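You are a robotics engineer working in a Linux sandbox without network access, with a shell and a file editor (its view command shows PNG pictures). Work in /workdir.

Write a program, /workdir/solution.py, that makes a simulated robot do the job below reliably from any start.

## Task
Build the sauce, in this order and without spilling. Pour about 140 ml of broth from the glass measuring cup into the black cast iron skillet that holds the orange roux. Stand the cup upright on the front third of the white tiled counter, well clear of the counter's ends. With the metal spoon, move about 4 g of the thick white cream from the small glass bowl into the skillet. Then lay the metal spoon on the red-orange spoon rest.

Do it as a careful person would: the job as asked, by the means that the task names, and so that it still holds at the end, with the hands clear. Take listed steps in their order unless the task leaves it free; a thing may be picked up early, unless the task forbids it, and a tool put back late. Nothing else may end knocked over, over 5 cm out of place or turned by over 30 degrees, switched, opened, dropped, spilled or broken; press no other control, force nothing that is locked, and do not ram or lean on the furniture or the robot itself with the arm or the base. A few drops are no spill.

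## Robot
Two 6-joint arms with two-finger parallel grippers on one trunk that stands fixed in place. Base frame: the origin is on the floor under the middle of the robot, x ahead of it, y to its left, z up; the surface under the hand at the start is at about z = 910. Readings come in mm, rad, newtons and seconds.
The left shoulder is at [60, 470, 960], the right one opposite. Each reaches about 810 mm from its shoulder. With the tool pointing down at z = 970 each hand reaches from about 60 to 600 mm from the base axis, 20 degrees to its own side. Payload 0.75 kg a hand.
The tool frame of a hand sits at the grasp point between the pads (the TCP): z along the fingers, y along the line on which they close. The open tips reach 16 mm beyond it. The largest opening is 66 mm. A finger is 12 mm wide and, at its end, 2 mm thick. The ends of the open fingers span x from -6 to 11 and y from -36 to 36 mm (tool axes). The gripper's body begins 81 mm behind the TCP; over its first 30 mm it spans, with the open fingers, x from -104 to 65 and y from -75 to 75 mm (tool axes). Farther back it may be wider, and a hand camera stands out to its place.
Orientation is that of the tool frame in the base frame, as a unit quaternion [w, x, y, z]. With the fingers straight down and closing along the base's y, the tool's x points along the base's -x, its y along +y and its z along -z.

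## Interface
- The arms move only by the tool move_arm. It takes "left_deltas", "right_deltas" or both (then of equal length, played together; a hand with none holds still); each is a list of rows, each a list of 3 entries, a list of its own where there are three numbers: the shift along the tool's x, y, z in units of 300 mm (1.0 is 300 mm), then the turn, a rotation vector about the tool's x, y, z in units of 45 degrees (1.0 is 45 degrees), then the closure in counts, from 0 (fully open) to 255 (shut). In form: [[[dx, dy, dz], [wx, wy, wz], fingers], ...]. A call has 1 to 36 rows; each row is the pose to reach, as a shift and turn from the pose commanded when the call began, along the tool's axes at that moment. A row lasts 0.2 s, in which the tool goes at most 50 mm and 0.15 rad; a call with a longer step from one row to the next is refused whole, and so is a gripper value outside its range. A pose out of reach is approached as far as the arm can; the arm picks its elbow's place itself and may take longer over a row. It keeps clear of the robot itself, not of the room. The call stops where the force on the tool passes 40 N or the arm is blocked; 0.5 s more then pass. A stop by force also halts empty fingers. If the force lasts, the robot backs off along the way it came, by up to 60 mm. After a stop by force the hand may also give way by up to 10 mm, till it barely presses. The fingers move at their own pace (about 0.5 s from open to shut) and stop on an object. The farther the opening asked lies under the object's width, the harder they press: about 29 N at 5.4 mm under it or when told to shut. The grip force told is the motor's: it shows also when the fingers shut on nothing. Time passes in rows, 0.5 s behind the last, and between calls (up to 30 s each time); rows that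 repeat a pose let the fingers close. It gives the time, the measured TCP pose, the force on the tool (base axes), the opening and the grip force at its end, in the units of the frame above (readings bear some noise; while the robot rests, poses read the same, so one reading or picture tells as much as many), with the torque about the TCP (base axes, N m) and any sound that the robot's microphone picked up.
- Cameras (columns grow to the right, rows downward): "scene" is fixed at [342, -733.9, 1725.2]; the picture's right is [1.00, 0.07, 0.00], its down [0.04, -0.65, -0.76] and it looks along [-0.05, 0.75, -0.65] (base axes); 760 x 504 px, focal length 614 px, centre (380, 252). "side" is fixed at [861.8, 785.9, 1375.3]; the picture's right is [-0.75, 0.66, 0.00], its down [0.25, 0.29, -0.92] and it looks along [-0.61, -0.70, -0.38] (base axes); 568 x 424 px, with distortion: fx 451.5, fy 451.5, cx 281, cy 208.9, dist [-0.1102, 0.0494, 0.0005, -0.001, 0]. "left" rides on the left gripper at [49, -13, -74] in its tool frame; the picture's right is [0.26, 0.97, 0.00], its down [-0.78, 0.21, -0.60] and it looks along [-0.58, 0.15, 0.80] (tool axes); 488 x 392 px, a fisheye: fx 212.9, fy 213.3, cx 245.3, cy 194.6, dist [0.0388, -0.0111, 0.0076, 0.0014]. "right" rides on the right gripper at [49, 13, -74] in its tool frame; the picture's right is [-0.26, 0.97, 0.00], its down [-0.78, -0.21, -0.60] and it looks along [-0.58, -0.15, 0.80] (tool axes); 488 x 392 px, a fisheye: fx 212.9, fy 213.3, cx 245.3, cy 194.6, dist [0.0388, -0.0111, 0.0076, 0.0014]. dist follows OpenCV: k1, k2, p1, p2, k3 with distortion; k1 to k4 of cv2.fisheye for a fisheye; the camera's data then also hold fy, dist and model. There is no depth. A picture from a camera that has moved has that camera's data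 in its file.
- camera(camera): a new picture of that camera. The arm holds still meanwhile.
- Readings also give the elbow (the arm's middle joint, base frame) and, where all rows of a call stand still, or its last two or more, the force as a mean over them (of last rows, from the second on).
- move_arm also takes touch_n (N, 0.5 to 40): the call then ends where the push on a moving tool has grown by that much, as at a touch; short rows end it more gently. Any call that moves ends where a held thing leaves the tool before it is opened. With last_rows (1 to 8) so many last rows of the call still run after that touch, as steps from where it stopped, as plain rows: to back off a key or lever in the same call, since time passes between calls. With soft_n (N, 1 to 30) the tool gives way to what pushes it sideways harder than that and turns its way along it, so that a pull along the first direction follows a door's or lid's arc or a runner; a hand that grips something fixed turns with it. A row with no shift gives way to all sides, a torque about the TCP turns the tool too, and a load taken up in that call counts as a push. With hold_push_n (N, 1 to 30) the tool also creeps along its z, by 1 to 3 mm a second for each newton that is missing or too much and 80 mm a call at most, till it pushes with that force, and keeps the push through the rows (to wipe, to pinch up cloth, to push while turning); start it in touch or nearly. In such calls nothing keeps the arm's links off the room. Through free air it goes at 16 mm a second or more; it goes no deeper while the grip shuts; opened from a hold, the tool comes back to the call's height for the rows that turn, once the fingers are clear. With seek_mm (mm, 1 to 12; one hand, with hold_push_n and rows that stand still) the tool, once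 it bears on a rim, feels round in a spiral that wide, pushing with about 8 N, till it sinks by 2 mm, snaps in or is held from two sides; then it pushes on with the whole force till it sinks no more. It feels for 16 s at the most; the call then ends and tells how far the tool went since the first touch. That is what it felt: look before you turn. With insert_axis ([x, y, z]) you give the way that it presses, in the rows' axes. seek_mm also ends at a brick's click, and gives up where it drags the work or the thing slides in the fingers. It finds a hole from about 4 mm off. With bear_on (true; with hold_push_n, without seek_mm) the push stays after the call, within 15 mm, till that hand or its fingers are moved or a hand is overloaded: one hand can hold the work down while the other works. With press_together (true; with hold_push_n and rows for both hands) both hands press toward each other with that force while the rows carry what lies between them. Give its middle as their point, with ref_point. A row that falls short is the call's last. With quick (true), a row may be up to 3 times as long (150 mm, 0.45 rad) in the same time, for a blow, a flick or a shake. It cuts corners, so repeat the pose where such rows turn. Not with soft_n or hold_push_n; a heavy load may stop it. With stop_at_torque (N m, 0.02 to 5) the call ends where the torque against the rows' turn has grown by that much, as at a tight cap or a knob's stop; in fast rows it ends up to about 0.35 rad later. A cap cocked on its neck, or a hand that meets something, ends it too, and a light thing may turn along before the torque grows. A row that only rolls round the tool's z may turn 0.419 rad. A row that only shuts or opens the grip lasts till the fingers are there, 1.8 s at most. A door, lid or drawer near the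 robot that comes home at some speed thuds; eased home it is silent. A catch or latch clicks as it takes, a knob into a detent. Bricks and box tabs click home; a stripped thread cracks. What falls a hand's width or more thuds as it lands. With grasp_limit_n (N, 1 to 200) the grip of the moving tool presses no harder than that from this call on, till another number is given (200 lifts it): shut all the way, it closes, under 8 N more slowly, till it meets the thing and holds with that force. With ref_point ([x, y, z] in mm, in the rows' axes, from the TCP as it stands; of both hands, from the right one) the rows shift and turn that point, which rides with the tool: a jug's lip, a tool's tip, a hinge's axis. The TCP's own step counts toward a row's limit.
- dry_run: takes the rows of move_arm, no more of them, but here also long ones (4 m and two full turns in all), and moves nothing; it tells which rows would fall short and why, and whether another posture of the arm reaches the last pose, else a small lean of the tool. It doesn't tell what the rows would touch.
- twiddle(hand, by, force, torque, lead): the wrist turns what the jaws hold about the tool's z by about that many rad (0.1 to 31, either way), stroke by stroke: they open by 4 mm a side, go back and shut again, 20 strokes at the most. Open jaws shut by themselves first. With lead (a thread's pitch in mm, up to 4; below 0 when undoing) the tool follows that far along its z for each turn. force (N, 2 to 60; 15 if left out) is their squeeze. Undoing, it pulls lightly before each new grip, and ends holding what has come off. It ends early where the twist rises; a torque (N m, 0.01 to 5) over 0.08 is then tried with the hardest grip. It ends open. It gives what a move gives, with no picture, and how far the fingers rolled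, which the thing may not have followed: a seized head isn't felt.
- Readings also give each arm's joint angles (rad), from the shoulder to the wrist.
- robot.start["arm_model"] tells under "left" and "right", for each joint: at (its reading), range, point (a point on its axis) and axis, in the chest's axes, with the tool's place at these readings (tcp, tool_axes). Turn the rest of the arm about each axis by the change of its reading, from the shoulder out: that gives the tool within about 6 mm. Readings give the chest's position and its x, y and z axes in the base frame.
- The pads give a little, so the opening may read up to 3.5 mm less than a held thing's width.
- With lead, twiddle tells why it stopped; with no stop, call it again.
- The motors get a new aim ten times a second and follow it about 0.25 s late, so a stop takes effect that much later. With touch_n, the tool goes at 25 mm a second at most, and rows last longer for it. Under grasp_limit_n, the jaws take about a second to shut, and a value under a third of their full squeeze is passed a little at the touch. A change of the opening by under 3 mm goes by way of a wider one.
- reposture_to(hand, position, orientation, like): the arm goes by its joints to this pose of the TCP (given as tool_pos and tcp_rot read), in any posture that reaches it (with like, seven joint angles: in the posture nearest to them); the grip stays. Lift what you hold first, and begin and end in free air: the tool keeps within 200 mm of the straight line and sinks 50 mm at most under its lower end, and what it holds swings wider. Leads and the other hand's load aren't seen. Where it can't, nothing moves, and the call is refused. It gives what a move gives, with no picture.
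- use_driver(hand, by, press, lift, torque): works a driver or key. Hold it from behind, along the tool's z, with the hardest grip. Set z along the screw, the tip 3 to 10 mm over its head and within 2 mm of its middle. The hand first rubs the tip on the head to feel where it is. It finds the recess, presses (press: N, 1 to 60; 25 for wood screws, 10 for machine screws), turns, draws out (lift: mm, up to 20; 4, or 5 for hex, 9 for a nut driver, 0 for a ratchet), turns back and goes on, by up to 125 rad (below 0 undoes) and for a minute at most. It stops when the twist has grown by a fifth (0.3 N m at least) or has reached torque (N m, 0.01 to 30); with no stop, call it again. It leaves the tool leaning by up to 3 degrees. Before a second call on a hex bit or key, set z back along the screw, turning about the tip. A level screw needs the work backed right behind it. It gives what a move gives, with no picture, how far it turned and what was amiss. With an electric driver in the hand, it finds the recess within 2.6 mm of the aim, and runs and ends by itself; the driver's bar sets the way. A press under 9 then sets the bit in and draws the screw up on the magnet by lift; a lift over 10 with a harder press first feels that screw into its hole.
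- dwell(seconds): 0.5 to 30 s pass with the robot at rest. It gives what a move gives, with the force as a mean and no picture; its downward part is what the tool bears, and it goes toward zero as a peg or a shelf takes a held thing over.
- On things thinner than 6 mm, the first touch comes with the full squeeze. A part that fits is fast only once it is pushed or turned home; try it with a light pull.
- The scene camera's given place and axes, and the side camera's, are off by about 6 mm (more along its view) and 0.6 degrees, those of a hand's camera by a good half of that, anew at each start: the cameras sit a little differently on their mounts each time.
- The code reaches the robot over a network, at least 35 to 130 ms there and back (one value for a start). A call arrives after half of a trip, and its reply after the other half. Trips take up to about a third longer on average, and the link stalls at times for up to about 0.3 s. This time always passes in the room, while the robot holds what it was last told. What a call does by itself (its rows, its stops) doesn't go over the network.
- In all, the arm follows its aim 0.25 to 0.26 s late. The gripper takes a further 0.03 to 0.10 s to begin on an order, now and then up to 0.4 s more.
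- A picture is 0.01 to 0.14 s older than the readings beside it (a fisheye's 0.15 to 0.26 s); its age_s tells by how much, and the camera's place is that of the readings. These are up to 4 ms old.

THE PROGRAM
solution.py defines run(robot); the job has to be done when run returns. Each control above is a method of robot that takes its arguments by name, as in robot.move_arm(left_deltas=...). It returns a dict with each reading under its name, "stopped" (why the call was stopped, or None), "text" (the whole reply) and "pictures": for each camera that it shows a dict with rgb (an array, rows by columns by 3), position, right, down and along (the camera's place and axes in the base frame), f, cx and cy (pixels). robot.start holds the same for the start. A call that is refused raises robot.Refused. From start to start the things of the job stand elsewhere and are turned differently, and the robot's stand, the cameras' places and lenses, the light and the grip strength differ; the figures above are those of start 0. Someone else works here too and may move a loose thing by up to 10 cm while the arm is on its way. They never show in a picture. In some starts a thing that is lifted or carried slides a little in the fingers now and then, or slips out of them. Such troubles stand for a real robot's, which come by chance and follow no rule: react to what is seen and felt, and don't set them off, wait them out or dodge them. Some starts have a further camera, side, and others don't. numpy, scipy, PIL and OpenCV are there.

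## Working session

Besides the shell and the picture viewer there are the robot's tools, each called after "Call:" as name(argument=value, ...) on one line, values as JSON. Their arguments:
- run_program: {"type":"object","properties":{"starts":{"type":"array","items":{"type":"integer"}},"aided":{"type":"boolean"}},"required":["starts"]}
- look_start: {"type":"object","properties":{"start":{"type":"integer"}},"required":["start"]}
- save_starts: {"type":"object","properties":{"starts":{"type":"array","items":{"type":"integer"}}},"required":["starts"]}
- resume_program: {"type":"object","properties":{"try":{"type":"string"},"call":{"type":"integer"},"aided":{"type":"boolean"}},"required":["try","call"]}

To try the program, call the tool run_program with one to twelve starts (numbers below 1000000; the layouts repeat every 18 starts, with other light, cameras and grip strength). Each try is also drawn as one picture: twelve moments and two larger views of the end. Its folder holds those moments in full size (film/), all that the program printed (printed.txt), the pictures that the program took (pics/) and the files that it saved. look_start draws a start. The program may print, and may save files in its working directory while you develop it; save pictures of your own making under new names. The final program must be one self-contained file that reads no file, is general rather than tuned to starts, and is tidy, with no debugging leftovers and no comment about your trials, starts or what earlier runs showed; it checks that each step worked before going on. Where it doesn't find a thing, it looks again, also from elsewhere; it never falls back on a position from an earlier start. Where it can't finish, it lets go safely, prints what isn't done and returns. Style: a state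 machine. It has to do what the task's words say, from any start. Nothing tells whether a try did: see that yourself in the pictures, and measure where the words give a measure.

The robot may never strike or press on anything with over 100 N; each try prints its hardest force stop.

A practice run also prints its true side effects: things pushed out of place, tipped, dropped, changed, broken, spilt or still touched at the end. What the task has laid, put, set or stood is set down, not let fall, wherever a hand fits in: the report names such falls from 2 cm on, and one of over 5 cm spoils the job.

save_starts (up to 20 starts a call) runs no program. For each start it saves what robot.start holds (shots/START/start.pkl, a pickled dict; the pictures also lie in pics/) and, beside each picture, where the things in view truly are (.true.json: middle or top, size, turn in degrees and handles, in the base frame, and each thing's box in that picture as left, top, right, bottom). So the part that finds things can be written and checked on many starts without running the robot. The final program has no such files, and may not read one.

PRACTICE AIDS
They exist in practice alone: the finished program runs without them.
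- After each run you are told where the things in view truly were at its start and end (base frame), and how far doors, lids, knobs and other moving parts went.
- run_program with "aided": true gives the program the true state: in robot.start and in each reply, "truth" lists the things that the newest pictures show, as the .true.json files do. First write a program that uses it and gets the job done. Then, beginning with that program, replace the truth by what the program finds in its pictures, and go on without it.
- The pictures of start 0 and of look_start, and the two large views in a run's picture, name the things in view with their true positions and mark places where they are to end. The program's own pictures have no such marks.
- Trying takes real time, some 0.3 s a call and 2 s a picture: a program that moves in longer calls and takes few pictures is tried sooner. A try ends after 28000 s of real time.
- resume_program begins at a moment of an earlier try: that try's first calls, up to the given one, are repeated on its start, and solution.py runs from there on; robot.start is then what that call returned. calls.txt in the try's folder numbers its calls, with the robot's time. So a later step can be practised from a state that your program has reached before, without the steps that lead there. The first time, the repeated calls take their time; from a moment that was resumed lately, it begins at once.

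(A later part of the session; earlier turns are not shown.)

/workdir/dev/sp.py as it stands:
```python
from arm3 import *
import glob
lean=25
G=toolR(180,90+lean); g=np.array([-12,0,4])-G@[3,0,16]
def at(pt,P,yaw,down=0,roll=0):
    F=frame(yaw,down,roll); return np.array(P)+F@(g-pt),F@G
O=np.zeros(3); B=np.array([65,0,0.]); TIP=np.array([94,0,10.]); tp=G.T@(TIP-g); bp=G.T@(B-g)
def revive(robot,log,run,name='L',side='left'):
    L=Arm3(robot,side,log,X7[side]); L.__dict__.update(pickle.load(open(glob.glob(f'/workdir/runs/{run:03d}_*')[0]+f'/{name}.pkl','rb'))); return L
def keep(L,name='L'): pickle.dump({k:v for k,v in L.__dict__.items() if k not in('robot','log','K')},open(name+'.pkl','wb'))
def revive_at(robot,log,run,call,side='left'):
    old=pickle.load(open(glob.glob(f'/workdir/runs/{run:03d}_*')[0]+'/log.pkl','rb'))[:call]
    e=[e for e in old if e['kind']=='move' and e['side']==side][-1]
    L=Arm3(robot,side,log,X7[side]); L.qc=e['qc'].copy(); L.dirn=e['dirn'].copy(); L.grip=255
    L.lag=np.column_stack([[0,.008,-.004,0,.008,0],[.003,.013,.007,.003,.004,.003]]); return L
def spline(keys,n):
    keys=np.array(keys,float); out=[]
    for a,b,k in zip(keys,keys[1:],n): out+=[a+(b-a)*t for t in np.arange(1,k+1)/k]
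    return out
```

View /workdir/dev/m1.png

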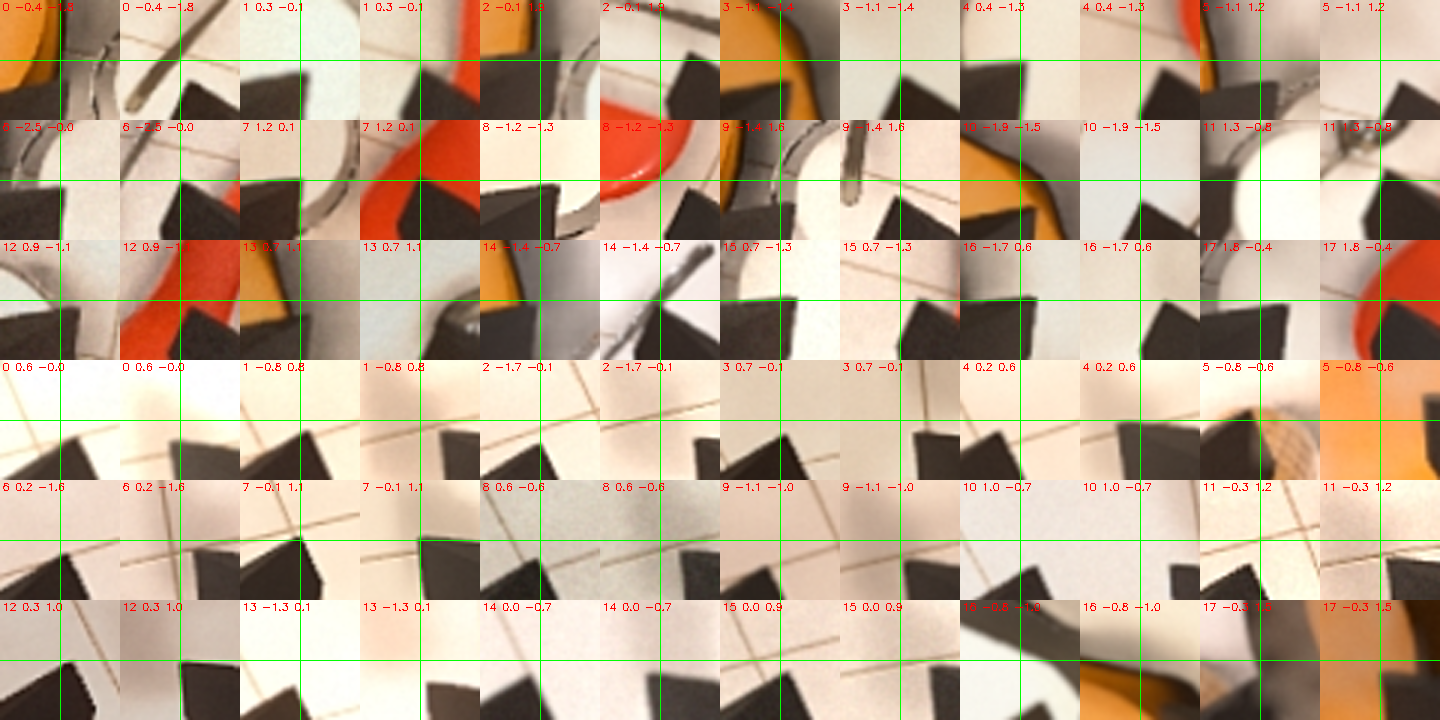

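```bash
cd /workdir; ls; ls dev; ls runs; wc -l dev/*.py solution.py
```

```text
dev
pics
runs
shots
solution.py
start0
__pycache__
arm3.py
crop.py
cup.png
fake.py
lib.py
list.py
m1.png
m2.png
manh.py
mont.py
multi.py
pics.py
rect.py
scenes0.png
scenes1.png
scenes2.png
sp.py
t1.py
t10.py
t2.py
t3.py
t4.py
t5.py
t6.py
t7.py
t8.py
t9.py
002_start0
003_start7
004_start7
005_start7
006_start7
007_start7
008_start7
009_start7
010_start7
011_start7
012_start7
013_start7
014_start7
015_start7
016_start7
017_start7
018_start7
019_start7
020_start7
021_start7
022_start7
   84 dev/arm3.py
   17 dev/crop.py
   28 dev/fake.py
  160 dev/lib.py
    8 dev/list.py
   63 dev/manh.py
   12 dev/mont.py
   10 dev/multi.py
   13 dev/pics.py
   17 dev/rect.py
   19 dev/sp.py
   10 dev/t1.py
   13 dev/t10.py
   23 dev/t2.py
   20 dev/t3.py
    4 dev/t4.py
   11 dev/t5.py
   12 dev/t6.py
   26 dev/t7.py
   17 dev/t8.py
   17 dev/t9.py
   25 solution.py
  609 total
```

```bash
cd /workdir; cat dev/lib.py dev/arm3.py dev/sp.py
```

```text
import numpy as np, pickle, os, json, cv2
from scipy.spatial.transform import Rotation as Rot
def quat_R(q): return Rot.from_quat([q[1],q[2],q[3],q[0]]).as_matrix()
def R_quat(R):
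    q=Rot.from_matrix(R).as_quat(); return [float(q[3]),float(q[0]),float(q[1]),float(q[2])]
def rv(v): return Rot.from_rotvec(np.asarray(v,float)).as_matrix()
def logR(R): return Rot.from_matrix(R).as_rotvec()
def toolR(yaw,pitch=90,roll=0):
    y,p=np.radians([yaw,pitch])
    z=np.array([np.cos(y)*np.cos(p),np.sin(y)*np.cos(p),-np.sin(p)]); yy=np.array([-np.sin(y),np.cos(y),0])
    return np.column_stack([np.cross(yy,z),yy,z])@rv([0,0,np.radians(roll)])
class Cam:
    def __init__(s,p):
        s.rgb=p.get('rgb'); s.pos=np.array(p['position'],float)
        R=np.column_stack([p['right'],p['down'],p['along']]).astype(float)
        u,_,v=np.linalg.svd(R); s.R=u@v
        s.f=np.array([p['f'],p.get('fy',p['f'])]); s.c=np.array([p['cx'],p['cy']]); s.model=p.get('model'); s.d=np.array(p.get('dist',[0]*5),float)
    def proj_c(s,X):
        X=np.asarray(X,float)
        if s.model=='fisheye':
            r=np.hypot(X[...,0],X[...,1])+1e-9; t=np.arctan2(r,X[...,2]); t2=t*t; k=s.d
            td=t*(1+t2*(k[0]+t2*(k[1]+t2*(k[2]+t2*k[3]))))
            return X[...,:2]*(td/r)[...,None]*s.f+s.c
        x=X[...,0]/X[...,2]; y=X[...,1]/X[...,2]; r2=x*x+y*y; k=s.d
        g=1+r2*(k[0]+r2*(k[1]+r2*k[4]))
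        return np.stack([x*g+2*k[2]*x*y+k[3]*(r2+2*x*x),y*g+k[2]*(r2+2*y*y)+2*k[3]*x*y],-1)*s.f+s.c
    def proj(s,P): return s.proj_c((np.asarray(P,float)-s.pos)@s.R)
    def ray_c(s,uv):
        m=(np.asarray(uv,float)-s.c)/s.f; k=s.d
        if s.model=='fisheye':
            td=np.linalg.norm(m,axis=-1)+1e-9; t=td.copy()
            for _ in range(8):
                t2=t*t; t=td/(1+t2*(k[0]+t2*(k[1]+t2*(k[2]+t2*k[3]))))
            return np.concatenate([m*(np.sin(t)/td)[...,None],np.cos(t)[...,None]],-1)
        x=m.copy()
        for _ in range(8):
            r2=(x*x).sum(-1,keepdims=True); x=m/(1+r2*(k[0]+r2*(k[1]+r2*k[4])))
        d=np.concatenate([x,np.ones(x.shape[:-1]+(1,))],-1); return d/np.linalg.norm(d,axis=-1,keepdims=True)
    def ray(s,uv): return s.ray_c(uv)@s.R.T
    def on_z(s,uv,z):
        d=s.ray(uv); return s.pos+d*((z-s.pos[2])/d[...,2])[...,None]
class Arm:
    def __init__(s,robot,side,log):
        s.robot=robot; s.side=side; s.log=log; s.r=robot.start; s.grip=0; s.sync()
    def sync(s): s.p,s.R=s.pose()
    def pose(s): return np.array(s.r[s.side+'_tool_pos']),quat_R(s.r[s.side+'_tcp_rot'])
    def path(s,poses,grip=None,**kw):
        if grip is not None: s.grip=grip
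        for i in range(0,len(poses),36):
            ch=poses[i:i+36]
            rows=[[(s.R.T@(p-s.p)/300).tolist(),(logR(s.R.T@R)/(np.pi/4)).tolist(),s.grip] for p,R in ch]
            s.r=s.robot.move_arm(**{s.side+'_deltas':rows},**kw)
            s.p,s.R=ch[-1]
            p,R=s.pose()
            print(f"t={s.r['time']} {s.side} cmd {np.round(s.p,1)} err {np.round(p-s.p,1)} rot {np.round(np.degrees(logR(R@s.R.T)),1)} F {s.r[s.side+'_force']} T {s.r[s.side+'_wrist_torque']} w {s.r[s.side+'_width']} g {s.r[s.side+'_gripper_force']} q {s.r[s.side+'_joint angles']} {s.r['stopped'] or ''}")
            extra=[l for l in s.r['text'].split('\n') if not l.startswith(('time','left_','right_','chest','left joints','right joints'))]
            if extra: print('   ',extra)
            s.log.append(dict(kind='move',side=s.side,cmd=(s.p.copy(),s.R.copy()),r={k:v for k,v in s.r.items() if k!='pictures'}))
            if s.r['stopped']: s.sync(); return False
        return True
    def go(s,p=None,R=None,grip=None,step=35,turn=0.12,hold=1,**kw):
        p=s.p if p is None else np.array(p,float); R=s.R if R is None else R
        w=logR(s.R.T@R); n=int(max(1,np.ceil(np.linalg.norm(p-s.p)/step),np.ceil(np.linalg.norm(w)/turn)))
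        return s.path([(s.p+(p-s.p)*k/n,s.R@rv(w*k/n)) for k in range(1,n+1)]+[(p,R)]*hold,grip,**kw)
    def snap(s,cam=None,tag=''):
        cam=cam or s.side
        r=s.robot.camera(camera=cam)
        s.log.append(dict(kind='pic',side=s.side,cam=cam,tag=tag,pic=r['pictures'][cam],truth=r.get('truth'),cmd=(s.p.copy(),s.R.copy()),r={k:v for k,v in s.r.items() if k!='pictures'}))
        return r
def thing(r,name): return next(t for t in r['truth'] if t['name']==name)
def show(t): 
    for x in t:
        if x['name'] in('measuring cup','spoon','prep bowl','spoon rest'): print('     ',x)
JI=[0,1,3,4,5,6]
class Kin:
    def __init__(s,start,side):
        m=start['arm_model'][side]; C=np.array(start['chest axes']).T; c=np.array(start['chest position'])
        s.at=np.array(m['at'])[JI]; s.rng=np.array(m['range'])[JI]
        s.pt=np.array(m['point'])[JI]@C.T+c; ax=np.array(m['axis'])[JI]@C.T; s.ax=ax/np.linalg.norm(ax,axis=1,keepdims=True)
        s.p0=C@m['tcp']+c; u,_,v=np.linalg.svd(C@np.array(m['tool_axes']).T); s.R0=u@v
    def fk(s,q,jac=False):
        R=np.eye(3); t=np.zeros(3); A=[]; P=[]
        Ms=Rot.from_rotvec(s.ax*(np.asarray(q)-s.at)[:,None]).as_matrix()
        for i in range(6):
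            A.append(R@s.ax[i]); P.append(R@s.pt[i]+t)
            t=t+R@(s.pt[i]-Ms[i]@s.pt[i]); R=R@Ms[i]
        p=R@s.p0+t
        if jac:
            A=np.array(A); P=np.array(P); return p,R@s.R0,np.vstack([np.cross(A,p-P).T,A.T]),P
        return p,R@s.R0
    def ik(s,p,R,q):
        q=np.array(q,float)
        for _ in range(40):
            a,B,J,_=s.fk(q,True); e=np.r_[(p-a)/300,logR(R@B.T)]
            if np.abs(e).max()<2e-4: break
            J=J.copy(); J[:3]/=300; d=J.T@np.linalg.solve(J@J.T+1e-4*np.eye(6),e)
            q=np.clip(q+d*min(1,0.4/np.abs(d).max()),s.rng[:,0],s.rng[:,1])
        return q,np.abs(e).max()
def joints(r,side): return np.array(r[side+'_joint angles'])[JI]
np.set_printoptions(suppress=True,linewidth=200)
FRIC=np.array([.004,.011,.009,.007,.006,.007])
class Arm2:
    """Moves in true coordinates, given joint offsets."""
    def __init__(s,robot,side,log,delta=None):
        s.robot=robot; s.side=side; s.log=log; s.r=robot.start; s.grip=0
        s.K=Kin(START,side) if 'arm_model' not in robot.start else Kin(robot.start,side)
        s.delta=np.zeros(6) if delta is None else np.radians(delta[:6]); s.sync()
    def q(s):
        return s.K.ik(np.array(s.r[s.side+'_tool_pos']),quat_R(s.r[s.side+'_tcp_rot']),joints(s.r,s.side))[0]
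    def sync(s): s.qc=s.q(); s.bias=np.zeros(6); s.p,s.R=s.pose()
    def pose(s): return s.K.fk(s.q()+s.delta)
    def send(s,qs,grip=None,quiet=False,**kw):
        if grip is not None: s.grip=grip
        for i in range(0,len(qs),36):
            ch=qs[i:i+36]; p0,R0=s.K.fk(s.qc); rows=[]
            for q in ch:
                p,R=s.K.fk(q); rows.append([(R0.T@(p-p0)/300).tolist(),(logR(R0.T@R)/(np.pi/4)).tolist(),int(s.grip)])
            s.r=s.robot.move_arm(**{s.side+'_deltas':rows},**kw); s.qc=ch[-1]
            p,R=s.pose()
            if not quiet: print(f"t={s.r['time']} {s.side[0]} aim {np.round(s.p,1)} err {np.round(p-s.p,1)} rot {np.round(np.degrees(logR(R@s.R.T)),1)} lag {np.round((s.q()-s.qc)*1000).astype(int)} F {s.r[s.side+'_force']} T {s.r[s.side+'_wrist_torque']} w {s.r[s.side+'_width']} g {s.r[s.side+'_gripper_force']} q {np.round(s.q(),2)} {s.r['stopped'] or ''}")
            extra=[l for l in s.r['text'].split('\n') if not l.startswith(('time','left_','right_','chest','left joints','right joints'))]
            if extra: print('   ',extra)
            s.log.append(dict(kind='move',side=s.side,qc=s.qc.copy(),aim=(s.p.copy(),s.R.copy()),r={k:v for k,v in s.r.items() if k!='pictures'}))
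            if s.r['stopped'] or 'out of reach' in s.r['text']: s.sync(); return False
        return True
    def path(s,poses,grip=None,hold=1,**kw):
        q=s.qc-s.bias+s.delta; qs=[]
        for p,R in poses:
            q,err=s.K.ik(p,R,q)
            if err>1e-3: print('IK fail',p,np.round(q,2),err)
            qs.append(q-s.delta+s.bias)
        s.p,s.R=poses[-1]
        return s.send(qs+[qs[-1]]*hold,grip,**kw)
    def go(s,p=None,R=None,grip=None,step=35,turn=0.12,about=None,**kw):
        p=s.p if p is None else np.array(p,float); R=s.R if R is None else R
        o=np.zeros(3) if about is None else np.asarray(about,float)
        w=logR(s.R.T@R); n=int(max(1,np.ceil((np.linalg.norm(p-s.p)+np.linalg.norm(o)*np.linalg.norm(w)*.3)/step),np.ceil(np.linalg.norm(w)/turn)))
        a=s.p+s.R@o; b=p+R@o; out=[]
        for k in range(1,n+1):
            Rk=s.R@rv(w*k/n); out.append((a+(b-a)*k/n-Rk@o,Rk))
        return s.path(out,grip,**kw)
    def settle(s,tol=1.2,n=4,**kw):
        for _ in range(n):
            p,R=s.pose()
            if np.linalg.norm(p-s.p)<tol and np.linalg.norm(logR(R@s.R.T))<0.012: break
            qt=s.K.ik(s.p,s.R,s.q()+s.delta)[0]-s.delta
            s.bias=s.bias+np.clip(qt-s.q(),-.04,.04)*0.9
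            if not s.send([qt+s.bias]*2,**kw): return False
        return True
    def close(s,grip,n=4,**kw): return s.send([s.qc]*n,grip,**kw)
    def snap(s,cam=None,tag=''):
        cam=cam or s.side
        r=s.robot.camera(camera=cam)
        s.log.append(dict(kind='pic',side=s.side,cam=cam,tag=tag,pic=r['pictures'][cam],truth=r.get('truth'),delta=s.delta.copy(),pose=s.pose(),r={k:v for k,v in s.r.items() if k!='pictures'}))
        return r
START=pickle.load(open('/workdir/shots/7/start.pkl','rb'))
X7={'left':[-0.14,-0.08,-0.08,0.31,-0.97,3.09,-0.18,-0.08,-0.03],'right':[0.86,-0.07,-0.07,-3.15,0.55,-2.72,-0.11,-0.43,-0.03]}
def brief(r,name):
    t=[t for t in r['truth'] if t['name']==name]
    return {k:t[0].get(k) for k in('centre','yaw','tilt','foot_top_z','handles')} if t else None
from lib import *
import time
BAND=np.array([.005,.011,.008,.005,.005,.006])
class Arm3:
    def __init__(s,robot,side,log,delta=None):
        s.robot=robot; s.side=side; s.log=log; s.r=robot.start; s.grip=0
        s.K=Kin(robot.start if 'arm_model' in robot.start else START,side)
        s.delta=np.zeros(6) if delta is None else np.radians(delta[:6])
        s.lag=np.column_stack([np.zeros(6),BAND]); s.cov=np.array([np.diag([.006**2,.002**2])]*6); s.dirn=np.zeros(6)
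        s.sync()
    def read(s): return s.K.ik(np.array(s.r[s.side+'_tool_pos']),quat_R(s.r[s.side+'_tcp_rot']),joints(s.r,s.side))[0]
    def sync(s): s.qc=s.read(); s.q=s.qc+s.delta; s.p,s.R=s.K.fk(s.q); s.aim=s.q.copy()
    def pose(s): return s.K.fk(s.q)
    def joints(s,qs,grip=None,hold=1,learn=True,quiet=False,**kw):
        if grip is not None: s.grip=grip
        last=s.q.copy(); cmds=[]
        for q in qs:
            moved=np.abs(q-last)>.0015; s.dirn=np.where(moved,np.sign(q-last),s.dirn); last=np.where(moved,q,last)
            cmds.append(q-s.delta-s.lag[:,0]+s.dirn*s.lag[:,1]*.85)
        q0=s.q.copy(); s.aim=qs[-1]; s.p,s.R=s.K.fk(s.aim)
        ok=s.send(cmds+[cmds[-1]]*hold,**kw)
        if ok and learn:
            for j in range(6):
                s.cov[j,0,0]+=(.002+.01*min(.5,np.abs(s.q-q0)[1:].max()))**2
                h=np.array([1,-s.dirn[j]]); k=s.cov[j]@h/(h@s.cov[j]@h+.002**2)
                s.lag[j]+=k*(s.q[j]-s.delta[j]-s.qc[j]-h@s.lag[j]); s.cov[j]-=np.outer(k,h@s.cov[j])
        if not quiet: s.show()
        return ok
    def show(s):
        p,R=s.pose(); m=lambda v:np.round(v*1000).astype(int)
        print(f"t={s.r['time']} w{s.wall:.0f} {s.side[0]} aim {np.round(s.p,1)} err {np.round(p-s.p,1)} rot {np.round(np.degrees(logR(R@s.R.T)),1)} dir {s.dirn.astype(int)} lag {m(s.q-s.delta-s.qc)} sag {m(s.lag[:,0])} b {m(s.lag[:,1])} F {s.r[s.side+'_force']} w {s.r[s.side+'_width']} q {np.round(s.q,2)} {s.r['stopped'] or ''}")
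    def send(s,qs,**kw):
        s.wall=0
        for i in range(0,len(qs),36):
            ch=qs[i:i+36]; p0,R0=s.K.fk(s.qc); rows=[]
            for q in ch:
                p,R=s.K.fk(q); rows.append([(R0.T@(p-p0)/300).tolist(),(logR(R0.T@R)/(np.pi/4)).tolist(),int(s.grip)])
            t=time.time(); s.r=s.robot.move_arm(**{s.side+'_deltas':rows},**kw); s.wall+=time.time()-t; s.qc=ch[-1]; s.q=s.read()+s.delta
            extra=[l for l in s.r['text'].split('\n') if not l.startswith(('time','left_','right_','chest','left joints','right joints'))]
            if extra: print('   ',extra)
            s.log.append(dict(kind='move',side=s.side,qc=s.qc.copy(),rows=np.array(ch),q=s.q-s.delta,dirn=s.dirn.copy(),wall=time.time()-t,r={k:v for k,v in s.r.items() if k!='pictures'}))
            if s.r['stopped'] or 'out of reach' in s.r['text']: s.sync(); return False
        return True
    def ease(s,n):
        t=np.arange(1,n+1)/n; return t*t*(3-2*t)
    def path(s,poses,**kw):
        q=s.aim; qs=[]
        for p,R in poses:
            q,err=s.K.ik(p,R,q)
            if err>1e-3: print('IK fail',p,np.round(q,2),err)
            qs.append(q)
        return s.joints(qs,**kw)
    def go(s,p=None,R=None,step=35,turn=0.11,about=None,**kw):
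        p=s.p if p is None else np.array(p,float); R=s.R if R is None else R
        o=np.zeros(3) if about is None else np.asarray(about,float)
        w=logR(s.R.T@R); a=s.p+s.R@o; b=p+R@o
        n=int(np.ceil(1.5*max(1,(np.linalg.norm(b-a)+np.linalg.norm(o)*np.linalg.norm(w))/step,np.linalg.norm(w)/turn)))
        return s.path([(a+(b-a)*t-s.R@rv(w*t)@o,s.R@rv(w*t)) for t in s.ease(n)],**kw)
    def solve(s,p,R):
        best=None
        for q6 in(s.aim[5],-2,0,2):
            q,e=s.K.ik(p,R,[np.sign(s.K.ax[0,2])*np.arctan2(p[1]-s.K.pt[0,1],p[0]-s.K.pt[0,0]),0,1.5,0,1.3,q6])
            if best is None or e<best[1]-1e-3: best=q,e
        if best[1]>1e-3: print('solve fail',p,np.round(best[0],2))
        return best[0]
    def swing(s,p,R,**kw):
        q=s.solve(np.array(p,float),R); ps=[s.K.fk(s.aim+(q-s.aim)*t) for t in np.linspace(0,1,21)]
        m=max(max(np.linalg.norm(a[0]-b[0])/100,np.linalg.norm(logR(a[1].T@b[1]))/.35) for a,b in zip(ps,ps[1:]))*20
        return s.joints([s.aim+(q-s.aim)*t for t in s.ease(int(np.ceil(1.5*m+1)))],quick=True,**kw)
    def settle(s,tol=1.5,n=3,**kw):
        for _ in range(n):
            p,R=s.pose()
            if np.linalg.norm(p-s.p)<tol and np.linalg.norm(logR(R@s.R.T))<0.012: break
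            if not s.joints([s.aim],**kw): return False
        return True
    def close(s,grip,n=4,**kw): s.grip=grip; s.send([s.qc]*n,**kw); s.show()
    def snap(s,cam=None,tag=''):
        cam=cam or s.side; t=time.time()
        r=s.robot.camera(camera=cam)
        s.log.append(dict(kind='pic',side=s.side,cam=cam,tag=tag,pic=r['pictures'][cam],truth=r.get('truth'),delta=s.delta.copy(),pose=s.pose(),wall=time.time()-t,r={k:v for k,v in s.r.items() if k!='pictures'}))
        print('  snap',cam,tag,round(time.time()-t,1),brief(r,'spoon') if r.get('truth') else '')
        return r
def heading(a): return np.array([np.cos(np.radians(a)),np.sin(np.radians(a)),0])
def frame(yaw,down=0,roll=0): return rv([0,0,np.radians(yaw)])@rv([0,np.radians(down),0])@rv([np.radians(roll),0,0])
from arm3 import *
import glob
lean=25
G=toolR(180,90+lean); g=np.array([-12,0,4])-G@[3,0,16]
def at(pt,P,yaw,down=0,roll=0):
    F=frame(yaw,down,roll); return np.array(P)+F@(g-pt),F@G
O=np.zeros(3); B=np.array([65,0,0.]); TIP=np.array([94,0,10.]); tp=G.T@(TIP-g); bp=G.T@(B-g)
def revive(robot,log,run,name='L',side='left'):
    L=Arm3(robot,side,log,X7[side]); L.__dict__.update(pickle.load(open(glob.glob(f'/workdir/runs/{run:03d}_*')[0]+f'/{name}.pkl','rb'))); return L
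def keep(L,name='L'): pickle.dump({k:v for k,v in L.__dict__.items() if k not in('robot','log','K')},open(name+'.pkl','wb'))
def revive_at(robot,log,run,call,side='left'):
    old=pickle.load(open(glob.glob(f'/workdir/runs/{run:03d}_*')[0]+'/log.pkl','rb'))[:call]
    e=[e for e in old if e['kind']=='move' and e['side']==side][-1]
    L=Arm3(robot,side,log,X7[side]); L.qc=e['qc'].copy(); L.dirn=e['dirn'].copy(); L.grip=255
    L.lag=np.column_stack([[0,.008,-.004,0,.008,0],[.003,.013,.007,.003,.004,.003]]); return L
def spline(keys,n):
    keys=np.array(keys,float); out=[]
    for a,b,k in zip(keys,keys[1:],n): out+=[a+(b-a)*t for t in np.arange(1,k+1)/k]
    return out
```

```bash
cd /workdir; cat dev/manh.py dev/fake.py dev/pics.py dev/t3.py dev/t7.py; cat solution.py
```

```text
import sys; sys.path.insert(0,'/workdir/dev')
from lib import *
from PIL import Image
LSD=cv2.createLineSegmentDetector(cv2.LSD_REFINE_STD,0.8,0.6,1.2)
def segments(cam):
    """Straight edges of a fisheye picture: pairs of unit rays in the camera's axes."""
    grey=np.sqrt(cam.rgb[...,1:].mean(-1)*255.).astype(np.float32)
    valid=cv2.erode((cv2.blur(cam.rgb.max(-1),(3,3))>12).astype(np.uint8),np.ones((7,7),np.uint8),borderValue=0)
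    out=[]; F=260; H=300
    u,v=np.meshgrid(np.arange(-H,H+1.),np.arange(-H,H+1.)); d=np.stack([u,v,np.full(u.shape,F)],-1)
    views=[rv([0.45*a,0.6*b,0]) for a in(-1,1) for b in(-1,1)]
    for V in views:
        uv=cam.proj_c(d@V.T).astype(np.float32)
        im=cv2.remap(grey,uv[...,0],uv[...,1],cv2.INTER_CUBIC,borderMode=cv2.BORDER_REPLICATE).clip(0,255).astype(np.uint8)
        L=LSD.detect(im)[0]
        if L is None: continue
        L=L.reshape(-1,2,2)-H
        r=np.concatenate([L,np.full((len(L),2,1),F)],-1)@V.T; r/=np.linalg.norm(r,axis=-1,keepdims=True)
        p=np.round(cam.proj_c(np.concatenate([r,r.mean(1,keepdims=True)],1))).astype(int)
        ins=((p>=0)&(p<[grey.shape[1],grey.shape[0]])).all((1,2)); p=np.clip(p,0,[grey.shape[1]-1,grey.shape[0]-1])
        ok=ins&valid[p[...,1],p[...,0]].all(1)&(np.linalg.norm(r[:,0]-r[:,1],axis=-1)>0.07)
        out.append(r[ok])
    return np.concatenate(out)
def orient(cam,seg,prior=None,spread=np.radians(4)):
    n=np.cross(seg[:,0],seg[:,1]); ln=np.linalg.norm(n,axis=1); n/=ln[:,None]
    R0=cam.R if prior is None else prior
    mid=seg.mean(1); mid/=np.linalg.norm(mid,axis=1,keepdims=True)
    nb=n@R0.T; mb=mid@R0.T
    lever=np.sqrt(1-mb**2)
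    sig=np.hypot(0.0012/ln[:,None]*lever,0.003)
    g=np.radians(np.arange(-9,9.1,1.0)); W=np.stack(np.meshgrid(g,g,g),-1).reshape(-1,3); W=W[np.linalg.norm(W,axis=1)<np.radians(10)]
    e=np.abs(np.einsum('wij,nj->wni',Rot.from_rotvec(W).as_matrix(),nb))
    sc=(np.exp(-0.5*(e/np.hypot(sig,0.008))**2).max(-1)*ln).sum(1)
    sc=sc*np.exp(-0.05*(np.linalg.norm(W,axis=1)/spread)**2)
    R=rv(W[sc.argmax()])@R0
    for it in range(12):
        nb=n@R.T; s=np.hypot(sig,0.008*0.6**it); z=nb/s; k=np.abs(z).argmin(1); i=np.arange(len(n))
        w=1/(1+z[i,k]**2/4)**2*(np.abs(z[i,k])<4)/s[i,k]**2
        J=np.cross(nb,np.eye(3)[k]); Hs=(J*w[:,None]).T@J+np.eye(3)/spread**2
        R=rv(-np.linalg.solve(Hs,J.T@(w*nb[i,k])+logR(R@R0.T)/spread**2))@R
    return R,Hs,k,np.abs(z[i,k])<2.5
def draw(cam,seg,k,inl):
    im=cam.rgb.copy()
    for s,kk,ii in zip(seg,k,inl):
        t=np.linspace(0,1,8)[:,None]; p=cam.proj_c(s[0]*(1-t)+s[1]*t)
        cv2.polylines(im,[np.round(p*16).astype(np.int32)],False,[(255,0,0),(0,255,0),(0,80,255)][kk] if ii else (255,255,0),1,cv2.LINE_AA,4)
    return im
def tile(ims,cols,out):
    h=max(i.shape[0] for i in ims); w=max(i.shape[1] for i in ims)
    W=np.zeros((h*((len(ims)+cols-1)//cols),w*cols,3),np.uint8)
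    for k,i in enumerate(ims): W[(k//cols)*h:(k//cols)*h+i.shape[0],(k%cols)*w:(k%cols)*w+i.shape[1]]=i
    Image.fromarray(W).save(out)
if __name__=='__main__':
    import time
    log=pickle.load(open(sys.argv[1]+'/log.pkl','rb')); ims=[]
    for e in log:
        if e['kind']!='pic' or e['cam'] not in('left','right'): continue
        t=time.time(); cam=Cam(e['pic']); seg=segments(cam); R,Hs,k,inl=orient(cam,seg)
        Rt=quat_R(e['r'][e['cam']+'_tcp_rot'])
        w=logR(R@cam.R.T)
        print(e['cam'],len(seg),inl.sum(),'base',np.round(np.degrees(w),2),'tool',np.round(np.degrees(Rt.T@w),2),'sd',np.round(np.degrees(np.sqrt(np.diag(np.linalg.inv(Hs)))),2),e['r'][e['cam']+'_joint angles'],round(time.time()-t,2))
        ims.append(draw(cam,seg,k,inl))
    tile(ims[::3],3,'dev/m1.png')
from lib import *
class Fake:
    """kinematic stand-in to catch errors before a real run"""
    class Refused(Exception): pass
    def __init__(s,n=7):
        s.start=pickle.load(open(f'/workdir/shots/{n}/start.pkl','rb')); import glob
        T={}
        for f in glob.glob(f'/workdir/shots/{n}/pics/*.true.json'):
            for t in json.load(open(f))['things']: T[t['name']]=t
        s.start['truth']=list(T.values()); s.r=dict(s.start); s.K={h:Kin(s.start,h) for h in('left','right')}; s.r['stopped']=None; s.r['text']='time'; s.r['time']=0
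    def move_arm(s,quick=False,**kw):
        s.r=dict(s.r)
        for h in s.K:
            rows=kw.get(h+'_deltas')
            if not rows: continue
            assert len(rows)<=36
            p0,R0=np.array(s.r[h+'_tool_pos']),quat_R(s.r[h+'_tcp_rot']); q=joints(s.r,h); pp,RR=p0,R0
            for d,w,g in rows:
                p,R=p0+R0@np.array(d)*300,R0@rv(np.array(w)*np.pi/4); k=3 if quick else 1
                assert np.linalg.norm(p-pp)<50*k and np.linalg.norm(logR(R.T@RR))<.15*k,(p-pp,logR(R.T@RR))
                pp,RR=p,R; q,e=s.K[h].ik(p,R,q)
                if e>2e-3: print('FAKE unreachable',p,np.round(q,2))
            s.r[h+'_tool_pos']=p.tolist(); s.r[h+'_tcp_rot']=R_quat(R); s.r[h+'_joint angles']=np.insert(q,2,0).tolist(); n=len(rows)
        s.r['time']=round(s.r['time']+.2*n+.6,1); return s.r
    def dwell(s,seconds): s.r['time']+=seconds; return s.r
    def camera(s,camera): return {'pictures':s.start['pictures'],'truth':s.start['truth']}
if __name__=='__main__':
    import sys; sys.path.insert(0,'/workdir'); os.chdir('/tmp'); import solution; solution.run(Fake(int(sys.argv[1])))
import sys; sys.path.insert(0,'/workdir/dev')
from manh import *
import glob,re
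def load(run): return pickle.load(open(glob.glob(f'/workdir/runs/{int(run):03d}_*')[0]+'/log.pkl','rb'))
if __name__=='__main__':
    # run cam tagregex cols scale [x0 y0 x1 y1]
    log=load(sys.argv[1]); ims=[]; sc=float(sys.argv[5])
    for i,e in enumerate([e for e in log if e['kind']=='pic']):
        if e['cam']==sys.argv[2] and re.search(sys.argv[3],e['tag']):
            im=e['pic']['rgb']
            if len(sys.argv)>6: x0,y0,x1,y1=map(int,sys.argv[6:10]); im=im[y0:y1,x0:x1]
            im=cv2.resize(im,None,fx=sc,fy=sc,interpolation=cv2.INTER_CUBIC if sc>1 else cv2.INTER_AREA); cv2.putText(im,f"{i} {e['tag']}",(3,13),0,.45,(0,255,0)); ims.append(im)
    tile(ims,int(sys.argv[4]),'/workdir/dev/m1.png')
import sys; sys.path.insert(0,'/workdir/dev')
from manh import *
st=pickle.load(open('/workdir/shots/7/start.pkl','rb'))
log=pickle.load(open('/workdir/runs/003_start7/log.pkl','rb'))
X={'left':[-0.14,-0.08,-0.08,0.31,-0.97,3.09,-0.18,-0.08,-0.03],'right':[0.86,-0.07,-0.07,-3.15,0.55,-2.72,-0.11,-0.43,-0.03]}
def getcam(h,i):
    K=Kin(st,h); e=[e for e in log if e['kind']=='pic' and e['cam']==h][i]; x=np.radians(X[h])
    cam=Cam(e['pic']); q=joints(e['r'],h); a,B=K.fk(q); a2,B2=K.fk(q+x[:6])
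    cam.R=B2@rv(x[6:])@B.T@cam.R; cam.pos=a2+B2@[48.7,13 if h=='right' else -13,-74]; return cam
def plane(cam,o,U,V,u0,u1,v0,v1,s=5,grid=10):
    u,v=np.meshgrid(np.arange(u0,u1,1/s),np.arange(v1,v0,-1/s)); uv=cam.proj(np.array(o)+u[...,None]*np.array(U)+v[...,None]*np.array(V)).astype(np.float32)
    im=cv2.remap(cam.rgb,uv[...,0],uv[...,1],cv2.INTER_CUBIC)
    for a in range(-200,200,grid):
        for b in range(-200,200,grid):
            if u0<a<u1 and v0<b<v1: cv2.circle(im,(int((a-u0)*s),int((v1-b)*s)),2 if a%50==0 and b%50==0 else 1,(0,0,255) if a and b else (0,200,0),-1)
    return im
if __name__=='__main__':
    d=np.array([1,1,0])/2**.5; n=np.array([-1,1,0])/2**.5; c=np.array([377,-203,910.])
    ims=[plane(getcam('right',13),c,d,[0,0,1],-90,70,-10,110),plane(getcam('right',12),c,d,[0,0,1],-90,70,-10,110),plane(getcam('right',2),c+[0,0,94],d,n,-90,70,-60,60),plane(getcam('right',7),c-d*70,n,[0,0,1],-80,80,-10,110)]
    tile(ims,2,'dev/m1.png')
from lib import *
import glob
def truth(s):
    T={}
    for f in glob.glob(f'/workdir/shots/{s}/pics/*.true.json'):
        for t in json.load(open(f))['things']: T[t['name']]=t
    return T
def spoonR(yaw,tilt,lean=20):
    # spoon pointing to yaw, tip down by tilt
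    return toolR(yaw+180,90+lean-tilt)
if __name__=='__main__':
  K=Kin(START,'left'); 
  def sol(p,R):
    best=None
    for q6 in(-2,0,2):
        q,e=K.ik(np.array(p,float),R,[np.arctan2(470-p[1],p[0]-60),0,1.5,0,1.5,q6])
        if best is None or e<best[1]: best=q,e
    return np.round(best[0],2),'' if best[1]<1e-3 else 'FAIL'
  for s in range(18):
    T=truth(s); sp=T['spoon']; re=T['spoon rest']; b=np.array(T['prep bowl']['centre']); sk=np.array(T['cast iron skillet']['centre'])+[47,47,0]
    print(s,sp['centre'][:2],sp['yaw'],*sol(sp['centre'][:2]+[925],spoonR(sp['yaw'],0)),*sol(sp['centre'][:2]+[1000],spoonR(sp['yaw'],0)),re['centre'][:2],re['yaw']+90,*sol(re['centre'][:2]+[990],spoonR(re['yaw']+90,0)))
    for rel in (180,135):
      o=[]
      for c,tl,z in((b,0,975),(b,35,940),(sk,0,1000),(sk,85,970)):
        y=np.degrees(np.arctan2(c[1]-470,c[0]-60))+rel; R=spoonR(y,tl); o+=list(sol(np.r_[c[:2],z]-R@[60,0,35],R))
      print('     ',rel,*o)
import sys,time,os; sys.path.insert(0,'/workdir/dev')
from sp import *
def run(robot):
    log=[]; t0=time.time(); z=12
    try:
        L=revive_at(robot,log,10,11); A=Arm3(robot,'right',log,X7['right'])
        b0=np.array([380,210,910.]); b=b0.copy(); y=-15; d=heading(y); n=heading(y+90)
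        T=lambda u,z,dn,v=0,roll=0: at(TIP,b+d*u+n*v+[0,0,z],y,dn,roll)
        def seq(keys,n,**kw):
            L.path([T(*k) for k in spline(keys,n)],quiet=True,**kw); e=log[-1]; s=thing(L.r,'spoon'); bw=thing(L.r,'prep bowl')
            a=np.radians(s['tilt']); c=np.array(s['centre'])-b0
            print(keys[-1],'cost',round(e['wall']/(len(e['rows'])*.2+.5),1),'tip u,z',round(c@d+94*np.cos(a)+np.sin(a),1),round(c[2]-94*np.sin(a)+np.cos(a),1),s['tilt'],bw['centre'],bw['yaw'],L.r['left_width'])
        def look(tag): A.snap(tag=tag); L.snap(tag=tag)
        A.swing([405,120,1075],toolR(100,12,180))
        L.go(*T(15,42,30),about=tp); L.settle()
        s=thing(L.r,'spoon'); p,R=L.pose(); F=R@G.T; off=np.array(s['centre'])-(p+F@([0,0,9]-g)); print('offset',off,s['tilt']); b=b-off
        OUT=(28,62,-5); UP=(28,130,-5)
        seq([(15,42,30),(18,z,30)],[6],hold=2)
        seq([(18,z,30),(25,z+26,14),OUT,UP],[1,1,3],quick=True,hold=0); look('0')
        robot.dwell(seconds=1); look('1')
        robot.dwell(seconds=2); look('3')
        robot.dwell(seconds=4); look('7')
        seq([UP,(28,140,-15)],[3],hold=5); look('tipup')
    finally:
        pickle.dump(log,open('log.pkl','wb')); print('wall',time.time()-t0)
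```

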